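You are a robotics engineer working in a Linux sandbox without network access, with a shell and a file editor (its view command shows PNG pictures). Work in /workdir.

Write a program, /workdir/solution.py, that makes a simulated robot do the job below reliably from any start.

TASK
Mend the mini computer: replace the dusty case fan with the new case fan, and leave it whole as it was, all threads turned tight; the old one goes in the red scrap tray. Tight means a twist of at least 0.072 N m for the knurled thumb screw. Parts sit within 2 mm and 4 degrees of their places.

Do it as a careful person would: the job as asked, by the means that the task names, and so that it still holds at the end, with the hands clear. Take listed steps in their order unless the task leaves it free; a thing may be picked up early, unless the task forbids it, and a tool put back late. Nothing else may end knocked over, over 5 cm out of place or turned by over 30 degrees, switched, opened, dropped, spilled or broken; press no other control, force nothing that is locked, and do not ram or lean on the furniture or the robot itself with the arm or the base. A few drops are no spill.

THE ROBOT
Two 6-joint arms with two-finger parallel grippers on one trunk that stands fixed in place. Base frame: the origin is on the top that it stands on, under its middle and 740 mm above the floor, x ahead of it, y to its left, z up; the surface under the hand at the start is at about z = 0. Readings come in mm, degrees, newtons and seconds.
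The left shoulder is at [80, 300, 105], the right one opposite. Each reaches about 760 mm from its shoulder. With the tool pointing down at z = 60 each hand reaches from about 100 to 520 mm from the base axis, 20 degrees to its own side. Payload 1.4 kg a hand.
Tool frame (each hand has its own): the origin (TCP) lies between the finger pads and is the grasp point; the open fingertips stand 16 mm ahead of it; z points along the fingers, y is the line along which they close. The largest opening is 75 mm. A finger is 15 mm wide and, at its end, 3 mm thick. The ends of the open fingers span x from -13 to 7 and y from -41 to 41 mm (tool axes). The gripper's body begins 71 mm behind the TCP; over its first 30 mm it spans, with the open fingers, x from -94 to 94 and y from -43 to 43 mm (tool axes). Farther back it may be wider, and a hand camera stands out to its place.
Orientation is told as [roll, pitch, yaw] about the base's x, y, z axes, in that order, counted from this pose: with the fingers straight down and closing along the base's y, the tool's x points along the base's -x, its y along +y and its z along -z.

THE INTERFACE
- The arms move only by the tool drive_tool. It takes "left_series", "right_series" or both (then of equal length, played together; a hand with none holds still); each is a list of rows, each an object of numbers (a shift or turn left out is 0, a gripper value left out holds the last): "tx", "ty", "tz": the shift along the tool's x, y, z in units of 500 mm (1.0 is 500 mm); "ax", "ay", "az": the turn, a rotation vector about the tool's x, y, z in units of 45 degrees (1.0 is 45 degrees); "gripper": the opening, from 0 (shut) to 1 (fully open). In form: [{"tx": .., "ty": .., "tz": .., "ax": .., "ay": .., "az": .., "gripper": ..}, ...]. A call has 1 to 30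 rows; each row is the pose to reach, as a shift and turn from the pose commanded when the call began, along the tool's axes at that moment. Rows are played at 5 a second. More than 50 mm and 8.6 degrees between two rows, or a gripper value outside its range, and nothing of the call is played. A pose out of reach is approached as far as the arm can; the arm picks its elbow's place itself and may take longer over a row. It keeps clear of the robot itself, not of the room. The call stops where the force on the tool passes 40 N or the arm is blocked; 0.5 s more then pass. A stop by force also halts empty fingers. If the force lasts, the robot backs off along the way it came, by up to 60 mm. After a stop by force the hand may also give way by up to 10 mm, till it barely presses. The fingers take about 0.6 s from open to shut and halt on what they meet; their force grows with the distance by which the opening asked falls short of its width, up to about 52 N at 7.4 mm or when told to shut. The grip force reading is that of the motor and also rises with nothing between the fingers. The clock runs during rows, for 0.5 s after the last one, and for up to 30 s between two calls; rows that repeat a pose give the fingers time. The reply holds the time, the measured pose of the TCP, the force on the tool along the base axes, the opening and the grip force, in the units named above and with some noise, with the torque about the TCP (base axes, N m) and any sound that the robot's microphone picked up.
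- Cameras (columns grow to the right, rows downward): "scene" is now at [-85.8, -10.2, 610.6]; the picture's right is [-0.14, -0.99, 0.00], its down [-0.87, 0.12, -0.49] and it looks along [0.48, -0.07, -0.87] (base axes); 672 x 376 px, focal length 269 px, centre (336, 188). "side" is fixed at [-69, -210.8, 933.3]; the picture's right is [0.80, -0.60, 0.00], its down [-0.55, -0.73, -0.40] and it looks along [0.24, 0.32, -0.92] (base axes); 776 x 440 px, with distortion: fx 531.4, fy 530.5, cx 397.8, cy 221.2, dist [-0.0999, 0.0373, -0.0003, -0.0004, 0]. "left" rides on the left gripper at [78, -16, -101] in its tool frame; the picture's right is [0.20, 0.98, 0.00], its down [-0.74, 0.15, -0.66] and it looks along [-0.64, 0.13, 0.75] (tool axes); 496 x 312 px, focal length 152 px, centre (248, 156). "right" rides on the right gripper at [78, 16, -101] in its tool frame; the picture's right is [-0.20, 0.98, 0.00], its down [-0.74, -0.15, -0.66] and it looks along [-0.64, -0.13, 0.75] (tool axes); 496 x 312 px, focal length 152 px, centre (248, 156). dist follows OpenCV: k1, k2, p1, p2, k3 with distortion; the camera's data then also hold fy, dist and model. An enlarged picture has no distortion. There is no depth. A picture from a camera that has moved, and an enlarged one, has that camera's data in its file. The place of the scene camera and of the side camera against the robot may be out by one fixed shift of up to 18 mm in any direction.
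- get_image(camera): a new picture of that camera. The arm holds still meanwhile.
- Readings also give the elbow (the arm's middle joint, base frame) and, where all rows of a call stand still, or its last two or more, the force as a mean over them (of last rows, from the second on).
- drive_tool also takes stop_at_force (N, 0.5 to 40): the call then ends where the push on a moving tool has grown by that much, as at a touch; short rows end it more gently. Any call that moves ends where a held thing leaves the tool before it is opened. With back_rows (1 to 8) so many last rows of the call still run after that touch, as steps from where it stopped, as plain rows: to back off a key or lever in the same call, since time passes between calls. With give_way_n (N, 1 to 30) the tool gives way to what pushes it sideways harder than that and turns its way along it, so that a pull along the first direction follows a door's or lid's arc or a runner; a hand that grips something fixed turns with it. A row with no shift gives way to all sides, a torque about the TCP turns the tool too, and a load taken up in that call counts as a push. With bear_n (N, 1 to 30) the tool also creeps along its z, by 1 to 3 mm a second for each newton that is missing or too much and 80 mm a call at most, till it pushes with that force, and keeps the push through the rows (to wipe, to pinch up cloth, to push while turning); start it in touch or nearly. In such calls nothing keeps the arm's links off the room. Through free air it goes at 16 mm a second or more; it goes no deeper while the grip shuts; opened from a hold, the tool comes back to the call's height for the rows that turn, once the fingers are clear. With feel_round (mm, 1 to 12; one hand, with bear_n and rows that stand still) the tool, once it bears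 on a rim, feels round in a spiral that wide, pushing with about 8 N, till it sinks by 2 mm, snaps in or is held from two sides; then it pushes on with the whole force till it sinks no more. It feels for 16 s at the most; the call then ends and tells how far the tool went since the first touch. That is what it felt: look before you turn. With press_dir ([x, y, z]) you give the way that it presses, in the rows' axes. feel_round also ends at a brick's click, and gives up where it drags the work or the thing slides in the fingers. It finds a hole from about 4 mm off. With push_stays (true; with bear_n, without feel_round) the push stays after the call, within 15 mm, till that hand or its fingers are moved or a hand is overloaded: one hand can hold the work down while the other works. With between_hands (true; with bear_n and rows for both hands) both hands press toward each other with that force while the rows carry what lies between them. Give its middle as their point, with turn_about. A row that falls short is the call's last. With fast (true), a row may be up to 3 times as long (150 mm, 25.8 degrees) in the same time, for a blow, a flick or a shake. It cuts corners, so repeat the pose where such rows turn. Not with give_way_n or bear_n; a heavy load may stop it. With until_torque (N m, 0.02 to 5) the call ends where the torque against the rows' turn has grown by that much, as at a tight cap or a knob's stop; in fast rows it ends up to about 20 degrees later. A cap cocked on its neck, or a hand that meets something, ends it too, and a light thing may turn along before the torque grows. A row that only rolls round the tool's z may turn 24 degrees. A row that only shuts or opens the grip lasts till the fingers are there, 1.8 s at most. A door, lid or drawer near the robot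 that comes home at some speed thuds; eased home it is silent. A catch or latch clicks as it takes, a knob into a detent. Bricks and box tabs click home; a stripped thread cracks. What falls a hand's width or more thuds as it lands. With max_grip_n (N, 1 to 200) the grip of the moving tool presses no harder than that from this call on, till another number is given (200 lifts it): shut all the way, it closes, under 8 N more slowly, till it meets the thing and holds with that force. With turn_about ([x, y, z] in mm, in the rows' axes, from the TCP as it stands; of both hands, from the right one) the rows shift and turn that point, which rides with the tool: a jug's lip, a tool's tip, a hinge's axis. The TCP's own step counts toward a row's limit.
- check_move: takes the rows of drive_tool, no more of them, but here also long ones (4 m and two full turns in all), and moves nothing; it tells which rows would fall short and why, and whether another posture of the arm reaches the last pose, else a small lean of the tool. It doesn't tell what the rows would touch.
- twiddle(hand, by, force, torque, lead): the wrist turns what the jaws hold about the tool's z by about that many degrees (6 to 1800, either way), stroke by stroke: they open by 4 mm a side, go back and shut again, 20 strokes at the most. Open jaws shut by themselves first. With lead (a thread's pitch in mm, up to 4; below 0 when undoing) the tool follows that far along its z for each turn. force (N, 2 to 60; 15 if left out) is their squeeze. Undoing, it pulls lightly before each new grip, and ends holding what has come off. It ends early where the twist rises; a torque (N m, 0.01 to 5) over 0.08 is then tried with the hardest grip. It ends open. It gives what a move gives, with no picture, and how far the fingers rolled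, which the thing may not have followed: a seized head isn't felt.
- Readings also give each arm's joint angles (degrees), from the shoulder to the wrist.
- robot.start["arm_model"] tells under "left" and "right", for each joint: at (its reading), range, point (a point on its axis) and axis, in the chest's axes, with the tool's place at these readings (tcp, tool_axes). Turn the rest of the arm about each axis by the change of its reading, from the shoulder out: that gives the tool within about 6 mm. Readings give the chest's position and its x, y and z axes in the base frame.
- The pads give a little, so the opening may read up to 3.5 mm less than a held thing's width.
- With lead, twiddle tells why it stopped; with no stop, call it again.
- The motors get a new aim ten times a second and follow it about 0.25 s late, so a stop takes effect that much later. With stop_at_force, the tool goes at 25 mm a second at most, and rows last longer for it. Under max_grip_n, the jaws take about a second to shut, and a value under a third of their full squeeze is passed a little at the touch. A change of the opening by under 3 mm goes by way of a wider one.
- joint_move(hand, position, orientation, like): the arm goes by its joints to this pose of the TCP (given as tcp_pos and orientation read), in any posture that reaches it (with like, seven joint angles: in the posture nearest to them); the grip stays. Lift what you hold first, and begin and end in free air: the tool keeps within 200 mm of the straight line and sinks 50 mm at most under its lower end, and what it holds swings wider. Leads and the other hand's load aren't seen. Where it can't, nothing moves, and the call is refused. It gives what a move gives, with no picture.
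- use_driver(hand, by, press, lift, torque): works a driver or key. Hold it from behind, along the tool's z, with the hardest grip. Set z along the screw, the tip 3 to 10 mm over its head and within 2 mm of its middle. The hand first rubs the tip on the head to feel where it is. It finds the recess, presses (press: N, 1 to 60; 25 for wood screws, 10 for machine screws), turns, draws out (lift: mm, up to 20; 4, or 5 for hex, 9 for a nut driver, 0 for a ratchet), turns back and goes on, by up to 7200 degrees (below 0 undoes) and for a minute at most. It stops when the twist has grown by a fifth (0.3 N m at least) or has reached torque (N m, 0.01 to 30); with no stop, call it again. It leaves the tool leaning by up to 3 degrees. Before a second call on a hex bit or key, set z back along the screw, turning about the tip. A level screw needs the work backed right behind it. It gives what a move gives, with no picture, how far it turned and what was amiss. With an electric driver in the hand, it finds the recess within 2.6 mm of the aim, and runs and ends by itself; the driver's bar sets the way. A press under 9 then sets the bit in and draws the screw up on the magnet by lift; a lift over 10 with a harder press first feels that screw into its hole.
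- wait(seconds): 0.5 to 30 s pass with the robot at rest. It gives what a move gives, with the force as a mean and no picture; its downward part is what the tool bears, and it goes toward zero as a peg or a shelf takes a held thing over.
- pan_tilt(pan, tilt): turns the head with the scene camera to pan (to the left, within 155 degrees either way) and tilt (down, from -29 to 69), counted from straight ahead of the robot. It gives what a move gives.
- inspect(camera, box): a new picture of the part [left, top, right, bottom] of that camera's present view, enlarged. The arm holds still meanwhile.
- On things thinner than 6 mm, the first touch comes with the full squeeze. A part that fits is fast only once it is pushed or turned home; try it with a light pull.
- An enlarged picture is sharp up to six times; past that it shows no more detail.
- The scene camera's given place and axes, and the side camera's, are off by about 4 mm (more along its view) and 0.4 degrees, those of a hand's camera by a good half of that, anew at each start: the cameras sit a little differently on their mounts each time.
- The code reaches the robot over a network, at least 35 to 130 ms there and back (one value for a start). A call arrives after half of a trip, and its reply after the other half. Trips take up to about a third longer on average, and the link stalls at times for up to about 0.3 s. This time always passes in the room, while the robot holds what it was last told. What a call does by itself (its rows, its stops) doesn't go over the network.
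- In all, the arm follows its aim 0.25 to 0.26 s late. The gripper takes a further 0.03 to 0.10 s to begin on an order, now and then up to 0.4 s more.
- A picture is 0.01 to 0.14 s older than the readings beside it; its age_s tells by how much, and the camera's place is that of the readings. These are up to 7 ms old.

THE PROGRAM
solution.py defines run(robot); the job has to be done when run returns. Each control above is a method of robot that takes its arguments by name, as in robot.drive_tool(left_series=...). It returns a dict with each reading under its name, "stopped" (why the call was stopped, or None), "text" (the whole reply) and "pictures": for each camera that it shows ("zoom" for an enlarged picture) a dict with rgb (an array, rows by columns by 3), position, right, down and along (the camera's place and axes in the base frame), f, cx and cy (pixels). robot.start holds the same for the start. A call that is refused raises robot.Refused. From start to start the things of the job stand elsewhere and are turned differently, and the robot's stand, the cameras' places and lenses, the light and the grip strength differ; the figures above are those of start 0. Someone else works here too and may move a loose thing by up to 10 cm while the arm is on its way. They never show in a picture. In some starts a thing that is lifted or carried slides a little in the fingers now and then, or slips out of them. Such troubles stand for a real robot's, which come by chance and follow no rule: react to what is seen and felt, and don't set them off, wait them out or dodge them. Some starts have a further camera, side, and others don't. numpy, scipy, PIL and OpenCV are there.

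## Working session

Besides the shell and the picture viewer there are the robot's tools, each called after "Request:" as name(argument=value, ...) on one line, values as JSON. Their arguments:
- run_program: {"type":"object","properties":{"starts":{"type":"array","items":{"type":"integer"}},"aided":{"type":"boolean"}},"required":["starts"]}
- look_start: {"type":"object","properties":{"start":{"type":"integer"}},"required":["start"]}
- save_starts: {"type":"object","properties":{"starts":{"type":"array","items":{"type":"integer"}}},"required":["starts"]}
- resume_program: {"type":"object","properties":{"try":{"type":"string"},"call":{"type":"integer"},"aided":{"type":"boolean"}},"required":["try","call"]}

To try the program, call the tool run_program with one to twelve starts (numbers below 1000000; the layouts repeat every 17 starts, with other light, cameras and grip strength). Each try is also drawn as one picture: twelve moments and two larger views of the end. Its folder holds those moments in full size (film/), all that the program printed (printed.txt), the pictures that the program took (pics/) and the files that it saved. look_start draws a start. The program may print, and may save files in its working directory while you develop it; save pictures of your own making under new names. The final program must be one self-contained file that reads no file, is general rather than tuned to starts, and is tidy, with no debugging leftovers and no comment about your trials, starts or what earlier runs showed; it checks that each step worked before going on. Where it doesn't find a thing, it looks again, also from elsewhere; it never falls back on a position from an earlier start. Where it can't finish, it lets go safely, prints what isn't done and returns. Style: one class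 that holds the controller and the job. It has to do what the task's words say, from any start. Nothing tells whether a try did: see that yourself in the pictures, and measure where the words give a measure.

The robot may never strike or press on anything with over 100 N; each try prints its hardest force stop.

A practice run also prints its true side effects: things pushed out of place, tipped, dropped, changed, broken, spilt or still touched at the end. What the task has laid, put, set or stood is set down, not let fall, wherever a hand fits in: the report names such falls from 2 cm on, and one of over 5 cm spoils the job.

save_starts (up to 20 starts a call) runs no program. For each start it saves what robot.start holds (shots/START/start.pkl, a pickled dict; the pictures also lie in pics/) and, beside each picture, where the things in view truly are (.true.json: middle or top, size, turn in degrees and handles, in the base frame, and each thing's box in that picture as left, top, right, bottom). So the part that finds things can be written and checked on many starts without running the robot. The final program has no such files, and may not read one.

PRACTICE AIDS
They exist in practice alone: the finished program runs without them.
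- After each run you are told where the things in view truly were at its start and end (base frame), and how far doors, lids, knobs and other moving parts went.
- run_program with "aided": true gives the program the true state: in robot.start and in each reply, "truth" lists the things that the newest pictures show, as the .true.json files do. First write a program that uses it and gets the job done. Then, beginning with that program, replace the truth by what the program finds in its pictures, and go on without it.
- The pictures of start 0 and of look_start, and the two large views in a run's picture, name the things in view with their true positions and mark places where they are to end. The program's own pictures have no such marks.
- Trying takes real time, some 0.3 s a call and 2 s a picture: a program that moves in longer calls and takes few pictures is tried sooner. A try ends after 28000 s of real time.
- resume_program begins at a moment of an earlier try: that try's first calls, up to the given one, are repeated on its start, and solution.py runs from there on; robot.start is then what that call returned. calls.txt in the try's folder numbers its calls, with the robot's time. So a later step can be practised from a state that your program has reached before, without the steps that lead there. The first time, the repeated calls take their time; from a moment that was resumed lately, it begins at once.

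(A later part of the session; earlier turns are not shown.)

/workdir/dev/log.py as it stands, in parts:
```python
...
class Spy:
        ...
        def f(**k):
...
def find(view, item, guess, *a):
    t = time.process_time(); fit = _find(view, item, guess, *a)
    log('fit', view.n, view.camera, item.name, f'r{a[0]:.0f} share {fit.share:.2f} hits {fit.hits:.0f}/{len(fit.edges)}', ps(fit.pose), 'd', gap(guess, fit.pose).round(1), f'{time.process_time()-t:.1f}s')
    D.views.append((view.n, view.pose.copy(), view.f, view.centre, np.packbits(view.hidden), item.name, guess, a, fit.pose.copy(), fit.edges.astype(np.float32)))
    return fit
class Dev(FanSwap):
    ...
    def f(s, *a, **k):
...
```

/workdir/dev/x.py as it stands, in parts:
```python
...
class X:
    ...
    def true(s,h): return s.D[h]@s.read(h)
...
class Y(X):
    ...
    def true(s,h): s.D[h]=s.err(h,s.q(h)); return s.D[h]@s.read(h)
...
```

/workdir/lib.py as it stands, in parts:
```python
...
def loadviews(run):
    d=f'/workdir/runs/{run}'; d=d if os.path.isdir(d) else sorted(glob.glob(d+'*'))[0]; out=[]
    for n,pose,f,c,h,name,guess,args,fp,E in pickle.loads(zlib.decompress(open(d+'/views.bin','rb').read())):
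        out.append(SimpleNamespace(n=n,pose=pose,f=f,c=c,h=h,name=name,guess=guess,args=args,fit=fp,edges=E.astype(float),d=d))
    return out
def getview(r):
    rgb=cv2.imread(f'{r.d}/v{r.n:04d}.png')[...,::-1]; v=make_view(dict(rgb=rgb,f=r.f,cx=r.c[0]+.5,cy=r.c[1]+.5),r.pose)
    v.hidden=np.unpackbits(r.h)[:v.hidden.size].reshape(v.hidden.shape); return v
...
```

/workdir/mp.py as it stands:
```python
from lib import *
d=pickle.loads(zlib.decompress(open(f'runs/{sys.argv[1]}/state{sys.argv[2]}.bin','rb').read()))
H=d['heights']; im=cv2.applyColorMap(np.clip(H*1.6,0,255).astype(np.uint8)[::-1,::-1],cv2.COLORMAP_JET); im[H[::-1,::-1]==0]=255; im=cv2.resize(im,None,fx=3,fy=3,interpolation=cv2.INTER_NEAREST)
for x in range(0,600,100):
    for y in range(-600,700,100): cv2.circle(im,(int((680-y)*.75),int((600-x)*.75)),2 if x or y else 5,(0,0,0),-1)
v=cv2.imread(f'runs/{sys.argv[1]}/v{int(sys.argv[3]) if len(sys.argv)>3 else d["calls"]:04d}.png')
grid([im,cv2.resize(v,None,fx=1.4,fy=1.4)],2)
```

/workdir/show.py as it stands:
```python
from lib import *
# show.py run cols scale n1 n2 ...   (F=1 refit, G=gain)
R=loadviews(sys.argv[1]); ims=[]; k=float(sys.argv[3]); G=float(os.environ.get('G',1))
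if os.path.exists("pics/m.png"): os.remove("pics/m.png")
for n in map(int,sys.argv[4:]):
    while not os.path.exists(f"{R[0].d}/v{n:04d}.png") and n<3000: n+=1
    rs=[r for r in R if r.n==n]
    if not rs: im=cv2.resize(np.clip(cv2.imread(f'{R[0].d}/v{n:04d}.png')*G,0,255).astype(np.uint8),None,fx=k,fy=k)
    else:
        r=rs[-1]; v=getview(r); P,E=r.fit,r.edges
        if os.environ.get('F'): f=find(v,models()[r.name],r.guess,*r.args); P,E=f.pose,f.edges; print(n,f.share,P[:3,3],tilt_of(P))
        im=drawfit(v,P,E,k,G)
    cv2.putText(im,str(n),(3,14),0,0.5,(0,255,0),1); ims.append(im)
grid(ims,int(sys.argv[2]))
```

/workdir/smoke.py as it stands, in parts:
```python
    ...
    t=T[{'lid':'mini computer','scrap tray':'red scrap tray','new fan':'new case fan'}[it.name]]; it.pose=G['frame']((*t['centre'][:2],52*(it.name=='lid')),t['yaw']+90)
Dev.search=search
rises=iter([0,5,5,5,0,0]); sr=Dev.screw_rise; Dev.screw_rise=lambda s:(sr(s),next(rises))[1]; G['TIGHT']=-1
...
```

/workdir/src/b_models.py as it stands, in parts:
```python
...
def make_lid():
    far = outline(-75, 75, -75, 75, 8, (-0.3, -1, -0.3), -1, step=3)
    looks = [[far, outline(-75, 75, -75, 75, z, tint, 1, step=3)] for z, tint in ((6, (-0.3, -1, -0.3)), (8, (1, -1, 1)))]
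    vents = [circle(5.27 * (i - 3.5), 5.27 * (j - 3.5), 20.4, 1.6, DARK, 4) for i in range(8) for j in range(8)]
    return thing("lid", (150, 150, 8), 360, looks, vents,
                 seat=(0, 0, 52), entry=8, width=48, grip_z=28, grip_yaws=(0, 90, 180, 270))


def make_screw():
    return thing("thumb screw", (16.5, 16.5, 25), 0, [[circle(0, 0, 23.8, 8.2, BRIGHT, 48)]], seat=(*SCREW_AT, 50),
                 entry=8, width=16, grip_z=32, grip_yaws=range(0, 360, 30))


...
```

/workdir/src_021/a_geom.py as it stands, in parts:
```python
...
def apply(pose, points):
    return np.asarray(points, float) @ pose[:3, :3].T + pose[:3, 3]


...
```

```bash
cd /workdir && sed -i 's/^Dev.search=search/Dev.search=search; Dev.seated=lambda s,i,h=0: max(s.misfit(i))<6/' smoke.py && time python3 smoke.py 14; grep "plan\|RAISED" /tmp/smoke/log.txt | cut -c1-150
```

```text
Trouble: no hand can take the lid to its place.
Trouble: no hand can take the lid to its place.
Trouble: no hand can take the lid to its place.
Trouble: no hand can take the lid to its place.
Trouble: no hand can take the lid to its place.
Trouble: no hand can take the lid to its place.
Trouble: no hand can take the lid to its place.
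Trouble: no hand can take the lid to its place.
Not done: take off the lid; take off the drive bridge; take off the air duct; put the dusty fan in the scrap tray; fit the new fan; fit the air duct; fit the drive bridge; fit the lid; tighten the thumb screw; look the work over.
 189      0    RAISED plan RuntimeError('no hand can take the lid to its place')
 216      0    RAISED plan RuntimeError('no hand can take the lid to its place')
 243      0    RAISED plan RuntimeError('no hand can take the lid to its place')
 270      0    RAISED plan RuntimeError('no hand can take the lid to its place')
 297      0    RAISED plan RuntimeError('no hand can take the lid to its place')
 324      0    RAISED plan RuntimeError('no hand can take the lid to its place')
 351      0    RAISED plan RuntimeError('no hand can take the lid to its place')
 378      0    RAISED plan RuntimeError('no hand can take the lid to its place')
real	0m9.885s
user	0m9.094s
sys	0m0.234s
```

```bash
cd /workdir && time python3 smoke.py 3
```

```text
The thumb screw bears 0.00 N m.
Done.
real	0m20.134s
user	0m19.910s
sys	0m0.326s
```

Request:
run_program(starts=[14,9,4,12,13,15], aided=true)

```text
start 14: the program ran to its end; ended at 1271 s after 733 calls; force stops 0; side effects: none; picture: runs/024_start14/film.png
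truly, at the start (base frame, mm): new case fan middle [143.0, 201.0, 5.0], turned 112.0 degrees; mini computer lid middle [215.0, -20.0, 63.0], turned -90.0 degrees; knurled thumb screw middle [156.0, -79.0, 63.0], turned -90.0 degrees; scrap top [190.0, -220.0, 4.0], turned -90.0 degrees; green cross screwdriver middle [331.0, 335.0, 70.0], turned -90.0 degrees; screwdriver foot middle [330.0, 335.0, 20.0], turned -90.0 degrees; red scrap tray middle [190.0, -220.0, 15.0], turned -90.0 degrees; netbook blower middle [238.0, 330.0, 4.0], turned -90.0 degrees; flat netbook battery middle [240.0, 442.0, 17.0], turned 0.0 degrees; leaflet middle [410.0, -73.0, 133.0], turned -89.0 degrees; screw rail middle [150.0, 315.0, 9.0], turned -90.0 degrees; mini computer middle [215.0, -20.0, 29.0], turned -90.0 degrees; leaflet middle [489.0, 650.0, 133.0], turned -90.0 degrees; blue netbook middle [235.0, 650.0, 13.0], turned -90.0 degrees; nickel contact plate middle [117.0, -640.0, 15.0], turned -90.0 degrees; black pack lid middle [295.0, -710.0, 14.0], turned -90.0 degrees
truly, at the end (base frame, mm): new case fan middle [195.0, -12.0, 25.0], turned 93.0 degrees; mini computer lid middle [217.0, -24.0, 63.0], turned -87.0 degrees; knurled thumb screw middle [161.0, -85.0, 63.0], turned 54.0 degrees; dusty case fan middle [189.0, -220.0, 9.0], turned -90.0 degrees; scrap top [190.0, -220.0, 4.0], turned -90.0 degrees; nickel contact plate middle [117.0, -640.0, 15.0], turned -90.0 degrees; flat netbook battery middle [240.0, 442.0, 17.0], turned 0.0 degrees; nickel contact plate middle [117.0, -680.0, 15.0], turned -90.0 degrees; blue netbook middle [235.0, 650.0, 13.0], turned -90.0 degrees; slotted parts block middle [132.0, -700.0, 7.0], turned -90.0 degrees; nickel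 contact plate middle [117.0, -720.0, 15.0], turned -90.0 degrees; green guard board middle [172.0, -700.0, 15.0], turned -90.0 degrees; screw rail middle [150.0, 315.0, 9.0], turned -90.0 degrees; netbook blower middle [238.0, 330.0, 4.0], turned -90.0 degrees; green cross screwdriver middle [331.0, 335.0, 70.0], turned -90.0 degrees; black pack lid middle [295.0, -710.0, 14.0], turned -90.0 degrees
The thumb screw bears 0.26 N m.
Done.

start 9: the program ran to its end; ended at 1306 s after 767 calls; force stops 0; side effects: none; picture: runs/024_start9/film.png
truly, at the start (base frame, mm): new case fan middle [204.0, 158.0, 5.0], turned -32.0 degrees; mini computer lid middle [265.0, 30.0, 63.0], turned -90.0 degrees; knurled thumb screw middle [206.0, -29.0, 63.0], turned -90.0 degrees; scrap top [240.0, -170.0, 4.0], turned -90.0 degrees; green cross screwdriver middle [381.0, 385.0, 70.0], turned -90.0 degrees; screwdriver foot middle [380.0, 385.0, 20.0], turned -90.0 degrees; netbook blower middle [288.0, 380.0, 4.0], turned -90.0 degrees; red scrap tray middle [240.0, -170.0, 15.0], turned -90.0 degrees; screw rail middle [200.0, 365.0, 9.0], turned -90.0 degrees; flat netbook battery middle [290.0, 492.0, 17.0], turned 0.0 degrees; battery rest middle [290.0, 485.0, 6.0], turned 0.0 degrees; leaflet middle [466.0, -4.0, 133.0], turned -86.0 degrees; mini computer middle [265.0, 30.0, 29.0], turned -90.0 degrees; black pack lid middle [345.0, -660.0, 14.0], turned -90.0 degrees; nickel contact plate middle [167.0, -590.0, 15.0], turned -90.0 degrees; green guard board middle [222.0, -650.0, 15.0], turned -90.0 degrees
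truly, at the end (base frame, mm): new case fan middle [243.0, 42.0, 25.0], turned 0.0 degrees; mini computer lid middle [265.0, 30.0, 63.0], turned -90.0 degrees; knurled thumb screw middle [-69.0, -115.0, 8.0], turned 23.0 degrees; dusty case fan middle [242.0, -170.0, 9.0], turned -90.0 degrees; scrap top [240.0, -170.0, 4.0], turned -90.0 degrees; nickel contact plate middle [167.0, -590.0, 15.0], turned -90.0 degrees; nickel contact plate middle [167.0, -630.0, 15.0], turned -90.0 degrees; slotted parts block middle [182.0, -650.0, 7.0], turned -90.0 degrees; nickel contact plate middle [167.0, -670.0, 15.0], turned -90.0 degrees; green guard board middle [222.0, -650.0, 15.0], turned -90.0 degrees; flat netbook battery middle [290.0, 492.0, 17.0], turned 0.0 degrees; screw rail middle [200.0, 365.0, 9.0], turned -90.0 degrees; battery rest middle [290.0, 485.0, 6.0], turned 0.0 degrees; netbook blower middle [288.0, 380.0, 4.0], turned -90.0 degrees; blue netbook middle [285.0, 700.0, 13.0], turned -90.0 degrees; black pack lid middle [345.0, -660.0, 14.0], turned -90.0 degrees
Trouble: the fingers did not get the thumb screw.
Trouble: the fingers did not get the thumb screw.
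Trouble: the fingers did not get the thumb screw.
Trouble: the fingers did not get the thumb screw.
Trouble: the fingers did not get the thumb screw.
Trouble: the fingers did not get the thumb screw.
Trouble: the fingers did not get the thumb screw.
Trouble: the fingers did not get the thumb screw.
Not done: tighten the thumb screw; look the work over.

start 4: the program ran to its end; ended at 1315 s after 750 calls; force stops 0; side effects: none; picture: runs/024_start4/film.png
truly, at the start (base frame, mm): new case fan middle [72.0, 106.0, 5.0], turned -40.0 degrees; mini computer lid middle [265.0, 30.0, 63.0], turned -90.0 degrees; knurled thumb screw middle [206.0, -29.0, 63.0], turned -90.0 degrees; scrap top [240.0, -170.0, 4.0], turned -90.0 degrees; green cross screwdriver middle [381.0, 385.0, 70.0], turned -90.0 degrees; screwdriver foot middle [380.0, 385.0, 20.0], turned -90.0 degrees; netbook blower middle [288.0, 380.0, 4.0], turned -90.0 degrees; red scrap tray middle [240.0, -170.0, 15.0], turned -90.0 degrees; screw rail middle [200.0, 365.0, 9.0], turned -90.0 degrees; flat netbook battery middle [290.0, 492.0, 17.0], turned 0.0 degrees; battery rest middle [290.0, 485.0, 6.0], turned 0.0 degrees; leaflet middle [465.0, -29.0, 133.0], turned -91.0 degrees; mini computer middle [265.0, 30.0, 29.0], turned -90.0 degrees; nickel contact plate middle [167.0, -590.0, 15.0], turned -90.0 degrees; nickel contact plate middle [167.0, -630.0, 15.0], turned -90.0 degrees; green guard board middle [222.0, -650.0, 15.0], turned -90.0 degrees
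truly, at the end (base frame, mm): new case fan middle [244.0, 40.0, 25.0], turned -89.0 degrees; mini computer lid middle [266.0, 29.0, 63.0], turned -89.0 degrees; knurled thumb screw middle [208.0, -31.0, 63.0], turned 52.0 degrees; dusty case fan middle [239.0, -169.0, 9.0], turned -90.0 degrees; scrap top [240.0, -170.0, 4.0], turned -90.0 degrees; nickel contact plate middle [167.0, -590.0, 15.0], turned -90.0 degrees; nickel contact plate middle [167.0, -630.0, 15.0], turned -90.0 degrees; nickel contact plate middle [167.0, -670.0, 15.0], turned -90.0 degrees; slotted parts block middle [182.0, -650.0, 7.0], turned -90.0 degrees; green guard board middle [222.0, -650.0, 15.0], turned -90.0 degrees; flat netbook battery middle [290.0, 492.0, 17.0], turned 0.0 degrees; battery rest middle [290.0, 485.0, 6.0], turned 0.0 degrees; screw rail middle [200.0, 365.0, 9.0], turned -90.0 degrees; netbook blower middle [288.0, 380.0, 4.0], turned -90.0 degrees; blue netbook middle [285.0, 700.0, 13.0], turned -90.0 degrees; green cross screwdriver middle [381.0, 385.0, 70.0], turned -90.0 degrees
The thumb screw bears 0.22 N m.
Done.

start 12: the program ran to its end; ended at 1679 s after 897 calls; force stops 0; side effects: none; picture: runs/024_start12/film.png
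truly, at the start (base frame, mm): new case fan middle [215.0, 208.0, 5.0], turned 128.0 degrees; mini computer lid middle [265.0, 30.0, 63.0], turned -90.0 degrees; knurled thumb screw middle [206.0, -29.0, 63.0], turned -90.0 degrees; scrap top [240.0, -170.0, 4.0], turned -90.0 degrees; green cross screwdriver middle [381.0, 385.0, 70.0], turned -90.0 degrees; screwdriver foot middle [380.0, 385.0, 20.0], turned -90.0 degrees; netbook blower middle [288.0, 380.0, 4.0], turned -90.0 degrees; red scrap tray middle [240.0, -170.0, 15.0], turned -90.0 degrees; screw rail middle [200.0, 365.0, 9.0], turned -90.0 degrees; flat netbook battery middle [290.0, 492.0, 17.0], turned 0.0 degrees; battery rest middle [290.0, 485.0, 6.0], turned 0.0 degrees; leaflet middle [488.0, -17.0, 133.0], turned -90.0 degrees; mini computer middle [265.0, 30.0, 29.0], turned -90.0 degrees; black pack lid middle [345.0, -660.0, 14.0], turned -90.0 degrees; nickel contact plate middle [167.0, -590.0, 15.0], turned -90.0 degrees; green guard board middle [222.0, -650.0, 15.0], turned -90.0 degrees
truly, at the end (base frame, mm): new case fan middle [243.0, 42.0, 25.0], turned 90.0 degrees; mini computer lid middle [264.0, 30.0, 63.0], turned -90.0 degrees; knurled thumb screw middle [206.0, -30.0, 63.0], turned 43.0 degrees; dusty case fan middle [238.0, -170.0, 9.0], turned -90.0 degrees; scrap top [240.0, -170.0, 4.0], turned -90.0 degrees; nickel contact plate middle [167.0, -590.0, 15.0], turned -90.0 degrees; nickel contact plate middle [167.0, -630.0, 15.0], turned -90.0 degrees; nickel contact plate middle [167.0, -670.0, 15.0], turned -90.0 degrees; slotted parts block middle [182.0, -650.0, 7.0], turned -90.0 degrees; green guard board middle [222.0, -650.0, 15.0], turned -90.0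 degrees; flat netbook battery middle [290.0, 492.0, 17.0], turned 0.0 degrees; battery rest middle [290.0, 485.0, 6.0], turned 0.0 degrees; screw rail middle [200.0, 365.0, 9.0], turned -90.0 degrees; netbook blower middle [288.0, 380.0, 4.0], turned -90.0 degrees; blue netbook middle [285.0, 700.0, 13.0], turned -90.0 degrees; green cross screwdriver middle [381.0, 385.0, 70.0], turned -90.0 degrees
Trouble: the left arm did not arrive: stopped in row 21 (left hand): the held thing left the tool; the commanded pose is now the measured one.
Trouble: the fingers did not get the air duct.
Trouble: the right arm did not arrive: stopped in row 13 (right hand): the held thing left the tool; the commanded pose is now the measured one.
The thumb screw bears 0.28 N m.
Done.

start 13: the program ran to its end; ended at 1261 s after 773 calls; force stops 0; side effects: none; picture: runs/024_start13/film.png
truly, at the start (base frame, mm): new case fan middle [108.0, 90.0, 5.0], turned -23.0 degrees; mini computer lid middle [265.0, -70.0, 63.0], turned -90.0 degrees; knurled thumb screw middle [206.0, -129.0, 63.0], turned -90.0 degrees; scrap top [240.0, -270.0, 4.0], turned -90.0 degrees; green cross screwdriver middle [381.0, 285.0, 70.0], turned -90.0 degrees; screwdriver foot middle [380.0, 285.0, 20.0], turned -90.0 degrees; red scrap tray middle [240.0, -270.0, 15.0], turned -90.0 degrees; netbook blower middle [288.0, 280.0, 4.0], turned -90.0 degrees; flat netbook battery middle [290.0, 392.0, 17.0], turned 0.0 degrees; screw rail middle [200.0, 265.0, 9.0], turned -90.0 degrees; mini computer middle [265.0, -70.0, 29.0], turned -90.0 degrees; leaflet middle [467.0, -61.0, 133.0], turned -91.0 degrees; leaflet middle [539.0, 600.0, 133.0], turned -90.0 degrees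; blue netbook middle [285.0, 600.0, 13.0], turned -90.0 degrees; nickel contact plate middle [167.0, -690.0, 15.0], turned -90.0 degrees
truly, at the end (base frame, mm): new case fan middle [243.0, -58.0, 25.0], turned 0.0 degrees; mini computer lid middle [265.0, -70.0, 63.0], turned -90.0 degrees; knurled thumb screw middle [40.0, -83.0, 8.0], turned -41.0 degrees; dusty case fan middle [240.0, -269.0, 9.0], turned -90.0 degrees; scrap top [240.0, -270.0, 4.0], turned -90.0 degrees; nickel contact plate middle [167.0, -690.0, 15.0], turned -90.0 degrees; blue netbook middle [285.0, 600.0, 13.0], turned -90.0 degrees; nickel contact plate middle [167.0, -730.0, 15.0], turned -90.0 degrees; flat netbook battery middle [290.0, 392.0, 17.0], turned 0.0 degrees; slotted parts block middle [182.0, -750.0, 7.0], turned -90.0 degrees; nickel contact plate middle [167.0, -770.0, 15.0], turned -90.0 degrees; green guard board middle [222.0, -750.0, 15.0], turned -90.0 degrees; screw rail middle [200.0, 265.0, 9.0], turned -90.0 degrees; red scrap tray middle [240.0, -270.0, 15.0], turned -90.0 degrees; netbook blower middle [288.0, 280.0, 4.0], turned -90.0 degrees; green cross screwdriver middle [380.0, 292.0, 70.0], turned -87.0 degrees
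Trouble: the fingers did not get the thumb screw.
Trouble: the fingers did not get the thumb screw.
Trouble: the fingers did not get the thumb screw.
Trouble: the fingers did not get the thumb screw.
Trouble: the fingers did not get the thumb screw.
Trouble: the fingers did not get the thumb screw.
Trouble: the fingers did not get the thumb screw.
Trouble: the fingers did not get the thumb screw.
Not done: tighten the thumb screw; look the work over.

start 15: the program ran to its end; ended at 1255 s after 745 calls; force stops 0; side effects: none; picture: runs/024_start15/film.png
truly, at the start (base frame, mm): new case fan middle [166.0, 122.0, 5.0], turned -142.0 degrees; mini computer lid middle [215.0, -20.0, 63.0], turned -90.0 degrees; knurled thumb screw middle [156.0, -79.0, 63.0], turned -90.0 degrees; scrap top [165.0, -176.0, 4.0], turned 91.0 degrees; green cross screwdriver middle [331.0, 335.0, 70.0], turned -90.0 degrees; screwdriver foot middle [330.0, 335.0, 20.0], turned -90.0 degrees; netbook blower middle [238.0, 330.0, 4.0], turned -90.0 degrees; red scrap tray middle [165.0, -176.0, 15.0], turned 91.0 degrees; flat netbook battery middle [240.0, 442.0, 17.0], turned 0.0 degrees; leaflet middle [427.0, -64.0, 133.0], turned -88.0 degrees; screw rail middle [150.0, 315.0, 9.0], turned -90.0 degrees; mini computer middle [215.0, -20.0, 29.0], turned -90.0 degrees; leaflet middle [489.0, 650.0, 133.0], turned -90.0 degrees; blue netbook middle [235.0, 650.0, 13.0], turned -90.0 degrees; nickel contact plate middle [117.0, -640.0, 15.0], turned -90.0 degrees; black pack lid middle [295.0, -710.0, 14.0], turned -90.0 degrees
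truly, at the end (base frame, mm): new case fan middle [193.0, -9.0, 25.0], turned -179.0 degrees; mini computer lid middle [216.0, -21.0, 63.0], turned -89.0 degrees; knurled thumb screw middle [157.0, -81.0, 63.0], turned 28.0 degrees; dusty case fan middle [165.0, -176.0, 9.0], turned 1.0 degrees; scrap top [165.0, -176.0, 4.0], turned 91.0 degrees; nickel contact plate middle [117.0, -640.0, 15.0], turned -90.0 degrees; nickel contact plate middle [117.0, -680.0, 15.0], turned -90.0 degrees; flat netbook battery middle [240.0, 442.0, 17.0], turned 0.0 degrees; slotted parts block middle [132.0, -700.0, 7.0], turned -90.0 degrees; green guard board middle [172.0, -700.0, 15.0], turned -90.0 degrees; blue netbook middle [235.0, 650.0, 13.0], turned -90.0 degrees; nickel contact plate middle [117.0, -720.0, 15.0], turned -90.0 degrees; screw rail middle [150.0, 315.0, 9.0], turned -90.0 degrees; black pack lid middle [295.0, -710.0, 14.0], turned -90.0 degrees; netbook blower middle [238.0, 330.0, 4.0], turned -90.0 degrees; green cross screwdriver middle [331.0, 335.0, 70.0], turned -90.0 degrees
The thumb screw bears 0.27 N m.
Done.
```

```bash
cd /workdir; for s in 9 13 14 4 12 15; do echo == $s; ./L 024_start$s/ | grep "TRUTH\|STEP [29] \|STEP 10" | sed -E 's/^ ?([0-9]+) [0-9]+ TRUTH.*(screw[^;]*).*/\1 \2/' | grep -v TRUTH | awk '/STEP 2/{p=1} p' | uniq -f1 | head -13 | tr '\n' ' ' | sed -E 's/[0-9]+ [0-9]+ (STEP [0-9]+)[a-z ]*/| \1 /g; s/screw//g'; echo; done
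```

```text
== 9
 | STEP 2 200 [206,-29,72]y94 213 [241,-395,13]y95t20  | STEP 9 592 [243,-395,23]y97 606 [-56,-109,8]y-157t90 607 [-59,-111,8]y-157t90  | STEP 10 612 [-69,-115,8]y23t90 
== 13
 | STEP 2 193 [206,-129,72]y-100 208 [349,-500,13]y-101  | STEP 9 598 [349,-500,20]y-100 612 [200,-128,69]y-92t33  | STEP 10 618 [200,-128,69]y-92t33 630 [201,-114,69]y36t90 651 [202,-113,69]y36t90 718 [202,-113,69]y37t90 729 [202,-113,69]y36t90 768 [79,-118,8]y-42t90 
== 14
 | STEP 2 205 [155,-79,72]y99 219 [249,-476,13]y98t20  | STEP 9 601 [252,-475,21]y95 621 [155,-79,67]y96  | STEP 10 627 [155,-79,67]y96 642 [156,-80,67]y-83 649 [158,-82,66]y98 656 [158,-82,66]y-82 661 [158,-82,66]y98 666 [157,-82,65]y-82 
== 4
 | STEP 2 204 [206,-29,72]y94 219 [232,-410,13]y96t21  | STEP 9 622 [233,-409,21]y96 640 [206,-29,67]y97  | STEP 10 646 [206,-29,67]y97 660 [206,-29,67]y-82 667 [206,-29,66]y98 673 [206,-29,66]y-82 679 [207,-30,66]y97 685 [207,-30,65]y-83 
== 12
 | STEP 2 195 [206,-28,73]y91t1 209 [230,-402,13]y90  | STEP 9 766 [231,-402,21]y90t1 786 [205,-29,67]y91  | STEP 10 792 [205,-29,67]y91 805 [206,-29,67]y-87 812 [206,-29,66]y95 817 [206,-29,66]y-85 822 [206,-29,66]y96 827 [206,-29,65]y-83 
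== 15
 | STEP 2 205 [155,-78,73]y79 220 [258,-463,13]y80t20  | STEP 9 614 [260,-461,20]y77 632 [155,-78,67]y72  | STEP 10 638 [155,-78,67]y72 653 [155,-78,67]y-106 660 [156,-80,66]y76 667 [157,-80,66]y-103 673 [157,-80,66]y78 678 [157,-80,65]y-102 
```

```bash
cd /workdir && V=1 ./L 024_start9/ 580 607 | grep -v "learn" | sed -E 's/TRUTH.*(lid[^;]*; screw[^;]*).*/\1/' | cut -c1-150;  V=1 ./L 024_start13/ 597 618 | grep -v "learn" | sed -E 's/TRUTH.*(lid[^;]*; screw[^;]*).*/\1/' | cut -c1-150; G=1.3 python3 show.py 024_start9/ 4 0.9 582 592 594 596 598 600 606 607
```

```text
 580 888 . r 2 [260.0,45.3,118.6] F [3.4,4.0,0.3] Tz -0.02 o 59.4 
 581 894 . r 30 [303.3,-332.6,112.0] F [2.2,-0.3,0.7] Tz -0.04 o 59.4 
 582 895 . r 1 [303.3,-332.6,112.0] F [1.8,-1.4,1.4] Tz -0.02 o 59.4 
 583 895 fit 583 right lid r12 share 0.95 hits 414/648 (282.2,-345.6,-2.4 y0.1 t2.0) d [-2.1 -3.5 -0.1 -0.9 1.8 0.4] 0.5s
 584 898 . r 10 [303.3,-338.1,43.8] F [-1.0,1.6,1.4] Tz -0.03 o 59.4 
 584 898 glide miss [0.3 -0.7 -0.2 0. -0.2 0.2]
 585 898 fit 585 right lid r6 share 0.94 hits 388/648 (281.4,-345.0,-2.4 y-0.1 t2.0) d [-0.9 0.6 -0. -0. -0.1 -0.2] 0.3s
 586 900 . r 4 {'stop_at_force': 22} [304.0,-337.4,38.5] F [-1.0,-0.2,1.5] Tz 0.07 o 59.4 
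 587 901 . r 4 {'stop_at_force': 22} [302.3,-335.9,32.8] F [-0.3,-1.5,2.6] Tz 0.06 o 59.4 
 588 902 . r 2 {'stop_at_force': 22} [302.5,-335.8,30.2] F [-1.6,0.3,1.3] Tz 0.03 o 59.4 
 588 902 feel miss [0.2 0.1 0.2 -0. -0.2 0.1]
 589 904 . r 2 {'max_grip_n': 25} [303.2,-335.7,29.9] F [1.1,-0.1,0.3] Tz 0.03 o 47.6 
 590 905 . r 4 {'stop_at_force': 22} [304.4,-335.1,37.1] F [0.9,-0.7,-4.8] Tz 0.07 o 47.6 
 591 906 . r 4 {'stop_at_force': 22} [304.1,-336.6,42.3] F [0.1,0.1,-4.7] Tz 0.03 o 47.6 
 591 906 feel miss [1.7 0.2 0.7 -0. -0.2 -0.1]
 592 906 fit 592 right lid r6 share 0.94 hits 378/648 (283.0,-344.7,9.7 y-0.2 t1.8) d [-0.2 0.1 0.4 -0. -0.1 -0.] 0.3s
 592 906 lid[302,-335,22]y-89; screw[243,-395,23]y97
 593 914 . r 30 [257.5,43.1,194.3] F [-5.2,-6.2,-5.7] Tz 0.09 o 47.6 
 594 914 . r 1 [257.5,43.1,194.4] F [-4.4,-6.2,-6.0] Tz 0.07 o 47.6 
 594 914 INSERT right 
 595 914 fit 595 right lid r6 share 0.84 hits 339/648 (258.0,27.9,153.1 y-1.5 t6.7) d [-0. 0. -0. -0.1 -0. -0.] 0.3s
 596 918 . r 12 [261.4,47.9,104.6] F [-4.2,-5.3,-2.8] Tz 0.06 o 47.6 
 596 918 glide miss [1.9 1.2 -2.4 0.1 -0.5 -0.4]
 597 918 fit 597 right lid r6 share 0.88 hits 356/648 (258.1,27.2,65.4 y-1.6 t0.4) d [0.1 -0. -0. 0. -0.1 -0.] 0.3s
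 598 920 . r 5 [259.5,46.9,101.5] F [-2.4,-5.6,-3.4] Tz -0.1 o 47.6 
 598 920 glide miss [0.4 -0.1 -0.5 -0.2 -0.3 0.3]
 599 920 fit 599 right lid r6 share 0.90 hits 364/648 (256.4,25.7,62.5 y-0.9 t0.6) d [-0.1 -0. 0.1 -0. 0. -0.] 0.3s
 600 921 . r 4 {'stop_at_force': 22} [260.7,45.8,97.0] F [0.6,0.3,0.2] Tz -0.03 o 47.6 
 601 923 . r 4 {'stop_at_force': 22} [259.9,45.2,92.4] F [3.1,5.3,7.6] Tz 0.05 o 47.6 
 602 924 . r 2 {'stop_at_force': 22} [260.2,45.9,91.0] F [-1.2,0.2,3.3] Tz 0.04 o 47.6 
 602 924 feel miss [-0.9 -0.4 2.9 0.1 0.4 -0.]
 603 924 fit 603 right lid r6 share 0.93 hits 380/648 (255.1,25.5,51.8 y-1.1 t0.6) d [0.3 -0.1 -0. -0.2 -0.5 0.1] 0.2s
 603 924 misfit -> [1.07,0.39]
 603 924 LET_GO right 
 604 926 . r 5 [260.1,45.8,91.7] F [-1.2,-1.3,-1.0] Tz 0.05 o 47.6 
 605 927 . r 2 [260.7,46.4,92.7] F [-5.0,-6.2,-2.8] Tz 0.02 o 56.8 
 606 929 . r 7 [260.7,43.7,118.4] F [-2.7,-4.0,-2.9] Tz 0.02 o 56.8 
 606 929 glide miss [0.4 -2. -0.2 -0.2 0.2 -0.2]
 606 929 lid[265,30,63]y-90; screw[-56,-109,8]y-157t90
 607 929 fit 607 right lid r6 share 0.97 hits 406/648 (255.6,25.8,50.6 y-1.5 t0.2) d [0.5 0.3 -1.2 0.5 0.1 -0.3] 0.3s
 607 929 misfit -> [0.83,1.80]
 607 929 lid[265,30,63]y-90; screw[-59,-111,8]y-157t90
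 607 929 STEP 10 tighten the thumb screw
 607 929 TIGHTEN_SCREW 
 607 929 SURVEY 
 597 876 . r 4 {'stop_at_force': 22} [408.4,-443.4,37.9] F [0.9,-0.7,-4.1] Tz 0.0 o 47.7 
 597 876 feel miss [0.6 -0.3 -2. -0. 0. 0.]
 598 876 fit 598 right lid r6 share 0.97 hits 394/648 (408.4,-439.5,7.9 y0.2 t1.5) d [-0.2 0.1 0.1 -0. -0. -0.1] 0.3s
 598 876 lid[409,-441,19]y-90; screw[349,-500,20]y-100
 599 882 . r 30 [261.3,-69.6,146.1] F [-0.2,0.5,0.9] Tz 0.03 o 47.5 
 600 884 . r 4 [262.3,-68.3,145.7] F [0.6,-0.5,0.1] Tz 0.01 o 47.5 
 600 884 INSERT right 
 601 884 fit 601 right lid r6 share 0.87 hits 356/648 (260.6,-69.1,111.4 y0.5 t2.5) d [0.6 0.1 -3.7 0.2 -2.8 -0.] 0.3s
 602 886 . r 8 [265.7,-68.7,101.1] F [-0.3,0.3,0.3] Tz -0.03 o 47.5 
 602 886 glide miss [0.6 -0. -0.2 -0.1 -0.2 0.2]
 603 886 fit 603 right lid r6 share 0.89 hits 365/648 (261.3,-69.0,66.9 y0.5 t0.5) d [-0. 0. -0.1 0. -0.1 -0.] 0.3s
 604 888 . r 5 [265.1,-68.6,95.8] F [-0.2,1.3,0.6] Tz -0.04 o 47.5 
 604 888 glide miss [-0.2 -0. -0.6 0.1 0. 0.1]
 605 888 fit 605 right lid r6 share 0.91 hits 371/648 (260.5,-68.9,61.6 y0.5 t0.3) d [0. -0. 0. -0. -0. 0.] 0.3s
 606 890 . r 4 {'stop_at_force': 22} [265.0,-68.8,89.7] F [-3.3,-1.8,-0.7] Tz -0.01 o 47.5 
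 607 891 . r 4 {'stop_at_force': 22} [263.9,-68.1,86.0] F [-1.1,-1.1,3.6] Tz -0.02 o 47.5 
 608 892 . r 2 {'stop_at_force': 22} [264.3,-68.3,85.4] F [4.2,4.7,10.6] Tz 0.08 o 47.5 
 608 892 feel miss [-0.9 -0.1 2.7 0.1 0.2 -0.1]
 609 892 fit 609 right lid r6 share 0.89 hits 366/648 (259.9,-68.9,50.9 y0.3 t0.3) d [0.1 0.1 0.1 0.1 -0.3 -0.1] 0.3s
 609 892 misfit -> [1.03,0.62]
 609 892 LET_GO right 
 610 894 . r 5 [264.2,-68.2,86.0] F [-2.5,-2.2,-0.8] Tz -0.03 o 47.5 
 611 896 . r 2 [263.7,-67.9,86.2] F [-0.2,-0.1,-0.9] Tz -0.02 o 56.5 
 612 898 . r 7 [262.7,-68.9,111.7] F [0.8,-0.1,-2.6] Tz 0.02 o 56.5 
 612 898 glide miss [-0.7 -0.7 0.7 -0. 0. 0.]
 612 898 lid[265,-70,63]y-90; screw[200,-128,69]y-92t33
 613 898 fit 613 right lid r6 share 0.91 hits 378/648 (259.5,-68.7,51.6 y0.3 t0.1) d [-0.4 0.2 0.7 0.1 0.1 0.] 0.3s
 613 898 misfit -> [1.42,0.87]
 613 898 lid[265,-70,63]y-90; screw[200,-128,69]y-92t33
 613 898 STEP 10 tighten the thumb screw
 613 898 TIGHTEN_SCREW 
 613 898 SURVEY 
 614 905 . r 30 [211.7,-472.5,187.7] F [-1.8,3.3,-3.7] Tz -0.09 o 56.5 
 615 908 . r 12 [96.8,-530.7,188.4] F [0.1,4.7,-2.8] Tz -0.05 o 56.5 
 616 908 fit 616 scene lid r9 share 0.93 hits 420/648 (260.5,-68.8,52.2 y0.2 t0.2) d [1.1 -0.1 0.6 0.2 -0.2 -0.1] 0.4s
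 617 908 fit 617 scene scrap tray r9 share 0.98 hits 116/236 (235.9,-267.8,2.5 y0.3 t0.2) d [-0.3 -0.2 0. 0. 0. -0.] 0.2s
 618 908 fit 618 scene lid r6 share 0.93 hits 420/648 (260.6,-68.8,52.0 y0.2 t0.2) d [0.1 -0. -0.2 0. -0. 0.] 0.3s
 618 908 screw_rise -> 4.09
 618 908 lid[265,-70,63]y-90; screw[200,-128,69]y-92t33
 618 908 STROKE right 4.09 90 -90 {'until_torque': 0.12}
```

View /workdir/pics/m.png

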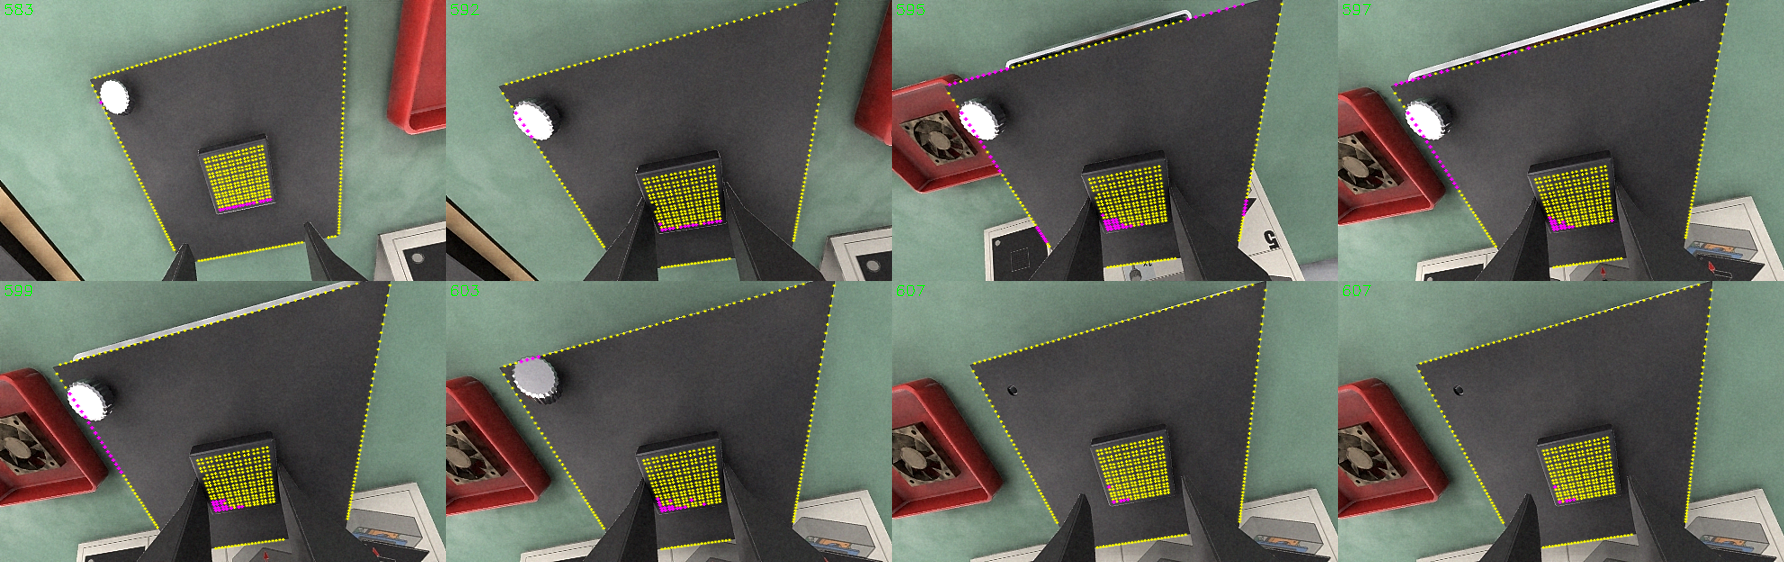

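```bash
cd /workdir && python3 - <<'E'
import pickle,glob,json,numpy as np
for k in range(17):
    s=pickle.load(open(f'shots/{k}/start.pkl','rb'))
    T={t['name']:t for f in glob.glob(f'/workdir/shots/{k}/**/*.true.json',recursive=True) for t in (lambda j: j if isinstance(j,list) else j['things'])(json.load(open(f)))}
    print(k,s['left_tcp_pos'],s['left_orientation'],s['left_opening'],s['right_tcp_pos'],T.get('green cross screwdriver',{}).get('centre'),T['leaflet']['centre'])
E
V=1 ./L 024_start13/ 0 8 | grep -v "learn\|fit" | cut -c1-150; ./L 024_start13/ | grep plan | cut -c1-120;  ./L 024_start12/ | grep -A1 "STEP\|RAISED\|plan" | grep "STEP\|RAISED\|TRUTH\|plan" | cut -c1-230
```

```text
0 [308.8, 296.9, 135.3] [-0.4, -0.5, 0.4] 75.1 [399.4, -296.7, 130.7] [381.0, 385.0, 70.0] [476.0, 68.0, 133.0]
1 [399.9, 296.6, 129.1] [-0.5, -0.5, 0.5] 75.1 [399.5, -296.7, 130.5] [381.0, 385.0, 70.0] [480.0, 88.0, 133.0]
2 [399.3, 296.5, 141.7] [-0.4, -0.5, 0.5] 75.0 [399.6, -296.7, 130.9] [381.0, 385.0, 70.0] [477.0, 61.0, 133.0]
3 [399.6, 296.2, 130.5] [-0.6, -0.4, 0.4] 74.9 [399.2, -297.1, 130.7] [381.0, 385.0, 70.0] [485.0, 26.0, 133.0]
4 [399.5, 296.2, 130.9] [-0.5, -0.4, 0.4] 75.1 [308.5, -297.0, 130.2] [381.0, 385.0, 70.0] [465.0, -29.0, 133.0]
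5 [399.3, 296.4, 136.9] [-0.5, -0.4, 0.6] 74.9 [308.4, -296.9, 130.2] [381.0, 285.0, 70.0] [539.0, 600.0, 133.0]
6 [308.4, 296.9, 128.3] [-0.5, -0.4, 0.5] 75.0 [308.0, -297.3, 130.0] [381.0, 335.0, 70.0] [464.0, -39.0, 133.0]
7 [399.4, 296.5, 110.0] [-0.4, -0.4, 0.5] 74.9 [389.8, -218.8, 130.7] [381.0, 485.0, 70.0] [471.0, -31.0, 133.0]
 0 0 STEP 0 find the things
 0 0 WAKE left 
 1 2 . l 9 [398.8,297.3,185.6] F [-1.4,-0.8,-3.4] Tz -0.08 o 75.0 
 1 2 glide miss [-0.3 -0.1 0.2 -0.1 -8.2 0.]
 2 3 . l 2 [398.9,297.3,185.7] F [-2.5,-0.5,-2.7] Tz -0.05 o 75.0 
 3 7 . l 16 [277.9,219.6,184.3] F [0.1,-0.2,0.1] Tz 0.05 o 75.0 
 5 14 . l 28 [99.1,533.4,182.6] F [0.4,-4.2,-4.0] Tz 0.06 o 75.0 
 5 14 mount [76.86 -16.77 -102.05]
 5 14 WAKE right 
 6 16 . r 9 [307.5,-297.3,184.9] F [-0.6,0.3,-3.4] Tz -0.02 o 75.0 
 6 16 glide miss [-0.6 -0. -0.4 0. -4.4 -0.]
 7 17 . r 2 [307.5,-297.3,185.0] F [-0.6,0.1,-2.8] Tz 0.0 o 75.0 
 8 20 . r 12 [279.4,-220.3,185.3] F [2.5,1.8,1.4] Tz -0.01 o 75.0 
 180 415 plan -> [right,(0.0,0.0,28.0 y-0.0 t0.0),(408.0,-440.0,0.0 y-0.0 t0.0)]
 229 477 plan -> [right,(0.0,0.0,22.5 y90.0 t0.0),(120.0,-104.0,0.0 y-0.0 t0.0)]
 278 534 plan -> [left,(0.0,0.0,19.5 y180.0 t0.0),(248.0,104.0,0.0 y90.0 t0.0)]
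 340 596 plan -> [right,(0.0,0.0,19.5 y-0.0 t0.0),(236.5,-268.8,4.0 y0.3 t0.0)]
 403 654 plan -> [left,(0.0,0.0,19.5 y-90.0 t0.0),(238.3,-57.9,19.9 y90.4 t0.3)]
 465 723 plan -> [left,(0.0,0.0,19.5 y180.0 t0.0),(268.1,-56.9,29.8 y0.4 t0.3)]
 526 788 plan -> [right,(0.0,0.0,22.5 y90.0 t0.0),(247.9,-68.7,42.4 y0.5 t0.3)]
 583 844 plan -> [right,(0.0,0.0,28.0 y-0.0 t0.0),(260.1,-68.5,51.8 y0.5 t0.3)]
 0 0 STEP 0 find the things
 42 130 STEP 1 undo the thumb screw
 154 428 STEP 2 take off the lid
 182 428 plan -> [right,(0.0,0.0,28.0 y-0.0 t0.0),(296.0,-344.0,0.0 y-0.0 t0.0)]
 209 483 STEP 3 take off the drive bridge
 230 493 plan -> [left,(0.0,0.0,22.5 y-90.0 t0.0),(296.0,216.0,0.0 y-0.0 t0.0)]
 256 538 STEP 4 take off the air duct
 279 553 plan -> [left,(0.0,0.0,19.5 y-0.0 t0.0),(120.0,104.0,0.0 y-90.0 t0.0)]
 308 603 STEP 5 put the dusty fan in the scrap tray
 342 616 plan -> [right,(0.0,0.0,19.5 y-0.0 t0.0),(239.3,-169.0,4.0 y0.4 t0.0)]
 376 672 STEP 6 fit the new fan
 402 683 plan -> [left,(0.0,0.0,19.5 y-0.0 t0.0),(242.1,42.0,20.6 y0.5 t0.1)]
 453 743 STEP 7 fit the air duct
 472 756 plan -> [left,(0.0,0.0,19.5 y-0.0 t0.0),(271.9,42.7,30.5 y0.5 t0.1)]
 488 787 RAISED build_in RuntimeError('the left arm did not arrive: stopped in row 21 (left hand): the held thing left the tool; the commanded pose is now the measured one')
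 488 787 TRUTH new[243,43,25]y90; duct[204,63,59]y-123t22; lid[289,-344,11]y-91; screw[230,-402,13]y90; compu[265,30,29]y-90; tray[240,-170,15]y-90
 546 1063 plan -> [right,(0.0,0.0,19.5 y180.0 t0.0),(271.9,42.7,30.6 y0.5 t0.2)]
 563 1090 RAISED pick RuntimeError('the fingers did not get the air duct')
 563 1090 TRUTH new[243,43,25]y90; duct[204,63,58]y-122t22; bridg[303,216,7]y-91; lid[289,-344,11]y-91; screw[230,-402,13]y90; compu[265,30,29]y-90; tray[240,-170,15]y-90
 585 1106 plan -> [right,(0.0,0.0,19.5 y-0.0 t0.0),(271.8,42.7,30.5 y0.5 t0.2)]
 607 1143 RAISED build_in RuntimeError('the right arm did not arrive: stopped in row 13 (right hand): the held thing left the tool; the commanded pose is now the measured one')
 607 1143 TRUTH new[243,43,25]y90; duct[258,47,41]y-103t7; lid[289,-344,11]y-91; screw[230,-402,13]y90; compu[265,30,29]y-90; tray[240,-170,15]y-90
 632 1158 plan -> [left,(0.0,0.0,19.5 y-0.0 t0.0),(271.9,42.7,30.4 y0.5 t0.1)]
 675 1228 STEP 8 fit the drive bridge
 692 1241 plan -> [left,(0.0,0.0,22.5 y-90.0 t0.0),(251.5,30.8,42.9 y0.6 t0.1)]
 732 1290 STEP 9 fit the lid
 750 1301 plan -> [right,(0.0,0.0,28.0 y-0.0 t0.0),(263.8,30.5,52.4 y0.5 t0.1)]
 787 1363 STEP 10 tighten the thumb screw
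 894 1676 STEP 11 look the work overTraceback (most recent call last):
  File "<stdin>", line 5, in <module>
KeyError: 'leaflet'
```

```bash
cd /workdir && cat > t3.py <<'E'
from lib import *
sc=make_screw(); lid=make_lid()
for run,a in (('024_start9',590),('024_start13',597),('024_start14',600),('024_start4',621),('024_start12',765),('024_start15',613)):
  print(run); n=0
  for r in loadviews(run+'/'):
    if r.name=='lid' and a<r.n<a+27:
        v=getview(r); g=r.fit@inv(lid.seat)@sc.seat; f=find(v,sc,g,8,0,4,0.01); h=apply(inv(g)@f.pose,(0,0,23.8))-(0,0,23.8)
        print('  ',r.n,'f%d'%r.f,'lidz %.1f'%r.fit[2,3],h,'%.2f'%f.share)
E
python3 t3.py; for s in 14 4 12 15; do ./L 024_start$s/ | awk '/STEP 9/{p=1} p' | grep misfit | tr '\n' ' '; echo; done
```

```text
024_start9
   592 f240 lidz 9.7 [-0.43 -0.56 -0.48] 0.81
   595 f240 lidz 153.1 [-0.62  0.2   0.77] 0.84
   597 f240 lidz 65.4 [-0.67  0.14  0.78] 0.80
   599 f240 lidz 62.5 [-0.58  0.18  0.79] 0.81
   603 f240 lidz 51.8 [-8.7   3.21 -4.5 ] 0.41
   607 f259 lidz 50.6 [-6.73  0.54 -1.85] 0.22
   610 f1245 lidz 51.2 [ 2.83 -2.2   0.42] 0.10
   612 f1287 lidz 51.2 [-8.79 -4.56 -0.52] 0.12
024_start13
   598 f237 lidz 7.9 [-0.1  -0.39 -0.03] 0.90
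   601 f237 lidz 111.4 [-0.09 -0.11  0.4 ] 0.87
   603 f237 lidz 66.9 [-0.02 -0.34  0.11] 0.88
   605 f237 lidz 61.6 [-0.02 -0.47 -0.11] 0.88
   609 f236 lidz 50.9 [-10.29   3.2    6.56] 0.52
   613 f254 lidz 51.6 [-10.27   1.51   4.47] 0.56
   616 f1054 lidz 52.2 [-8.8   0.33 -1.26] 0.66
   618 f1091 lidz 52.0 [-8.08  0.06 -1.02] 0.66
   623 f243 lidz 52.9 [-6.12  0.95 -1.58] 0.45
024_start14
   601 f238 lidz 7.8 [-0.63  0.98  1.5 ] 0.90
   604 f238 lidz 151.7 [-0.58  1.59  2.49] 0.89
   606 f238 lidz 67.7 [-0.62  1.67  1.18] 0.89
   608 f238 lidz 63.1 [-0.63  1.41  0.95] 0.90
   610 f238 lidz 62.4 [-0.96  1.51  1.54] 0.89
   612 f238 lidz 62.6 [-0.76  1.45  1.16] 0.88
   614 f238 lidz 61.1 [-0.86  1.2   2.05] 0.91
   618 f238 lidz 51.1 [0.13 1.06 6.06] 0.90
   622 f258 lidz 51.8 [ 0.61 -0.45  3.67] 0.89
   625 f1043 lidz 52.0 [ 1.74 -0.51  1.61] 0.93
024_start4
   622 f237 lidz 6.9 [-0.29  1.21  1.73] 0.95
   625 f238 lidz 150.2 [-0.35  0.47  0.94] 0.80
   627 f238 lidz 66.6 [-0.46  1.06  1.55] 0.81
   629 f237 lidz 61.9 [-0.42  0.89  1.56] 0.80
   631 f238 lidz 61.9 [-0.47  0.94  1.68] 0.76
   633 f238 lidz 62.5 [-0.49  0.98  1.68] 0.79
   637 f238 lidz 51.2 [-0.02 -1.54  3.14] 0.71
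   641 f259 lidz 52.0 [-0.08 -0.82  3.1 ] 0.89
   644 f1335 lidz 50.9 [ 1.6  -0.36  0.96] 0.94
   646 f1383 lidz 51.0 [ 1.54 -0.35  1.07] 0.93
024_start12
   766 f241 lidz 9.6 [-0.64  0.03 -0.08] 0.80
   769 f241 lidz 151.1 [-1.27  1.3   2.14] 0.85
   771 f241 lidz 67.1 [-1.16  0.95  1.61] 0.83
   773 f241 lidz 62.2 [-1.14  0.78  1.34] 0.82
   775 f241 lidz 62.3 [-1.06  0.67  1.09] 0.85
   777 f241 lidz 61.6 [-1.13  0.82  1.3 ] 0.84
   779 f241 lidz 63.5 [-1.06  0.7   1.13] 0.84
   783 f241 lidz 52.1 [ 0.36 -0.03  4.54] 0.77
   787 f260 lidz 52.4 [ 0.5  -0.65  3.4 ] 0.89
   790 f1307 lidz 50.5 [ 2.17 -0.48  0.86] 0.90
024_start15
   614 f240 lidz 9.1 [-0.38  0.21  0.15] 0.84
   617 f240 lidz 150.1 [-0.38  0.82  1.12] 0.91
   619 f239 lidz 66.7 [-0.73  1.1   1.72] 0.91
   621 f239 lidz 62.9 [-0.71  0.95  1.47] 0.90
   623 f239 lidz 61.8 [-0.62  1.11  0.71] 0.90
   625 f239 lidz 63.3 [-0.67  0.95  0.86] 0.96
   629 f239 lidz 51.3 [ 0.28 -0.04  5.34] 0.88
   633 f259 lidz 51.8 [ 0.64 -1.07  3.67] 0.93
   636 f1245 lidz 51.3 [ 2.11 -1.23  1.72] 0.93
   638 f1291 lidz 51.4 [ 1.96 -1.11  1.92] 0.94
 572 908 misfit -> [414.20,53.26]  618 965 misfit -> [2.07,1.24]  622 970 misfit -> [1.59,1.13] 
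 593 933 misfit -> [382.55,54.99]  637 990 misfit -> [0.84,1.00]  641 996 misfit -> [0.77,0.64] 
 738 1301 misfit -> [377.39,54.75]  783 1358 misfit -> [1.20,0.92]  787 1363 misfit -> [0.56,1.39] 
 586 905 misfit -> [398.75,53.58]  629 958 misfit -> [1.72,1.67]  633 963 misfit -> [1.21,1.40] 
```

```bash
cd /workdir && for s in 9 4; do n=$(./L 024_start$s/ | awk '/STEP 9/{p=1} p && /scrap tray/{print $1+1; exit}'); python3 mp.py 024_start$s 10 $n; cp pics/m.png pics/m$s.png; done; python3 -c "
import cv2,numpy as np
cv2.imwrite('pics/m.png',np.vstack([cv2.imread('pics/m9.png'),cv2.imread('pics/m4.png')]))"
```

```text
(no output)
```

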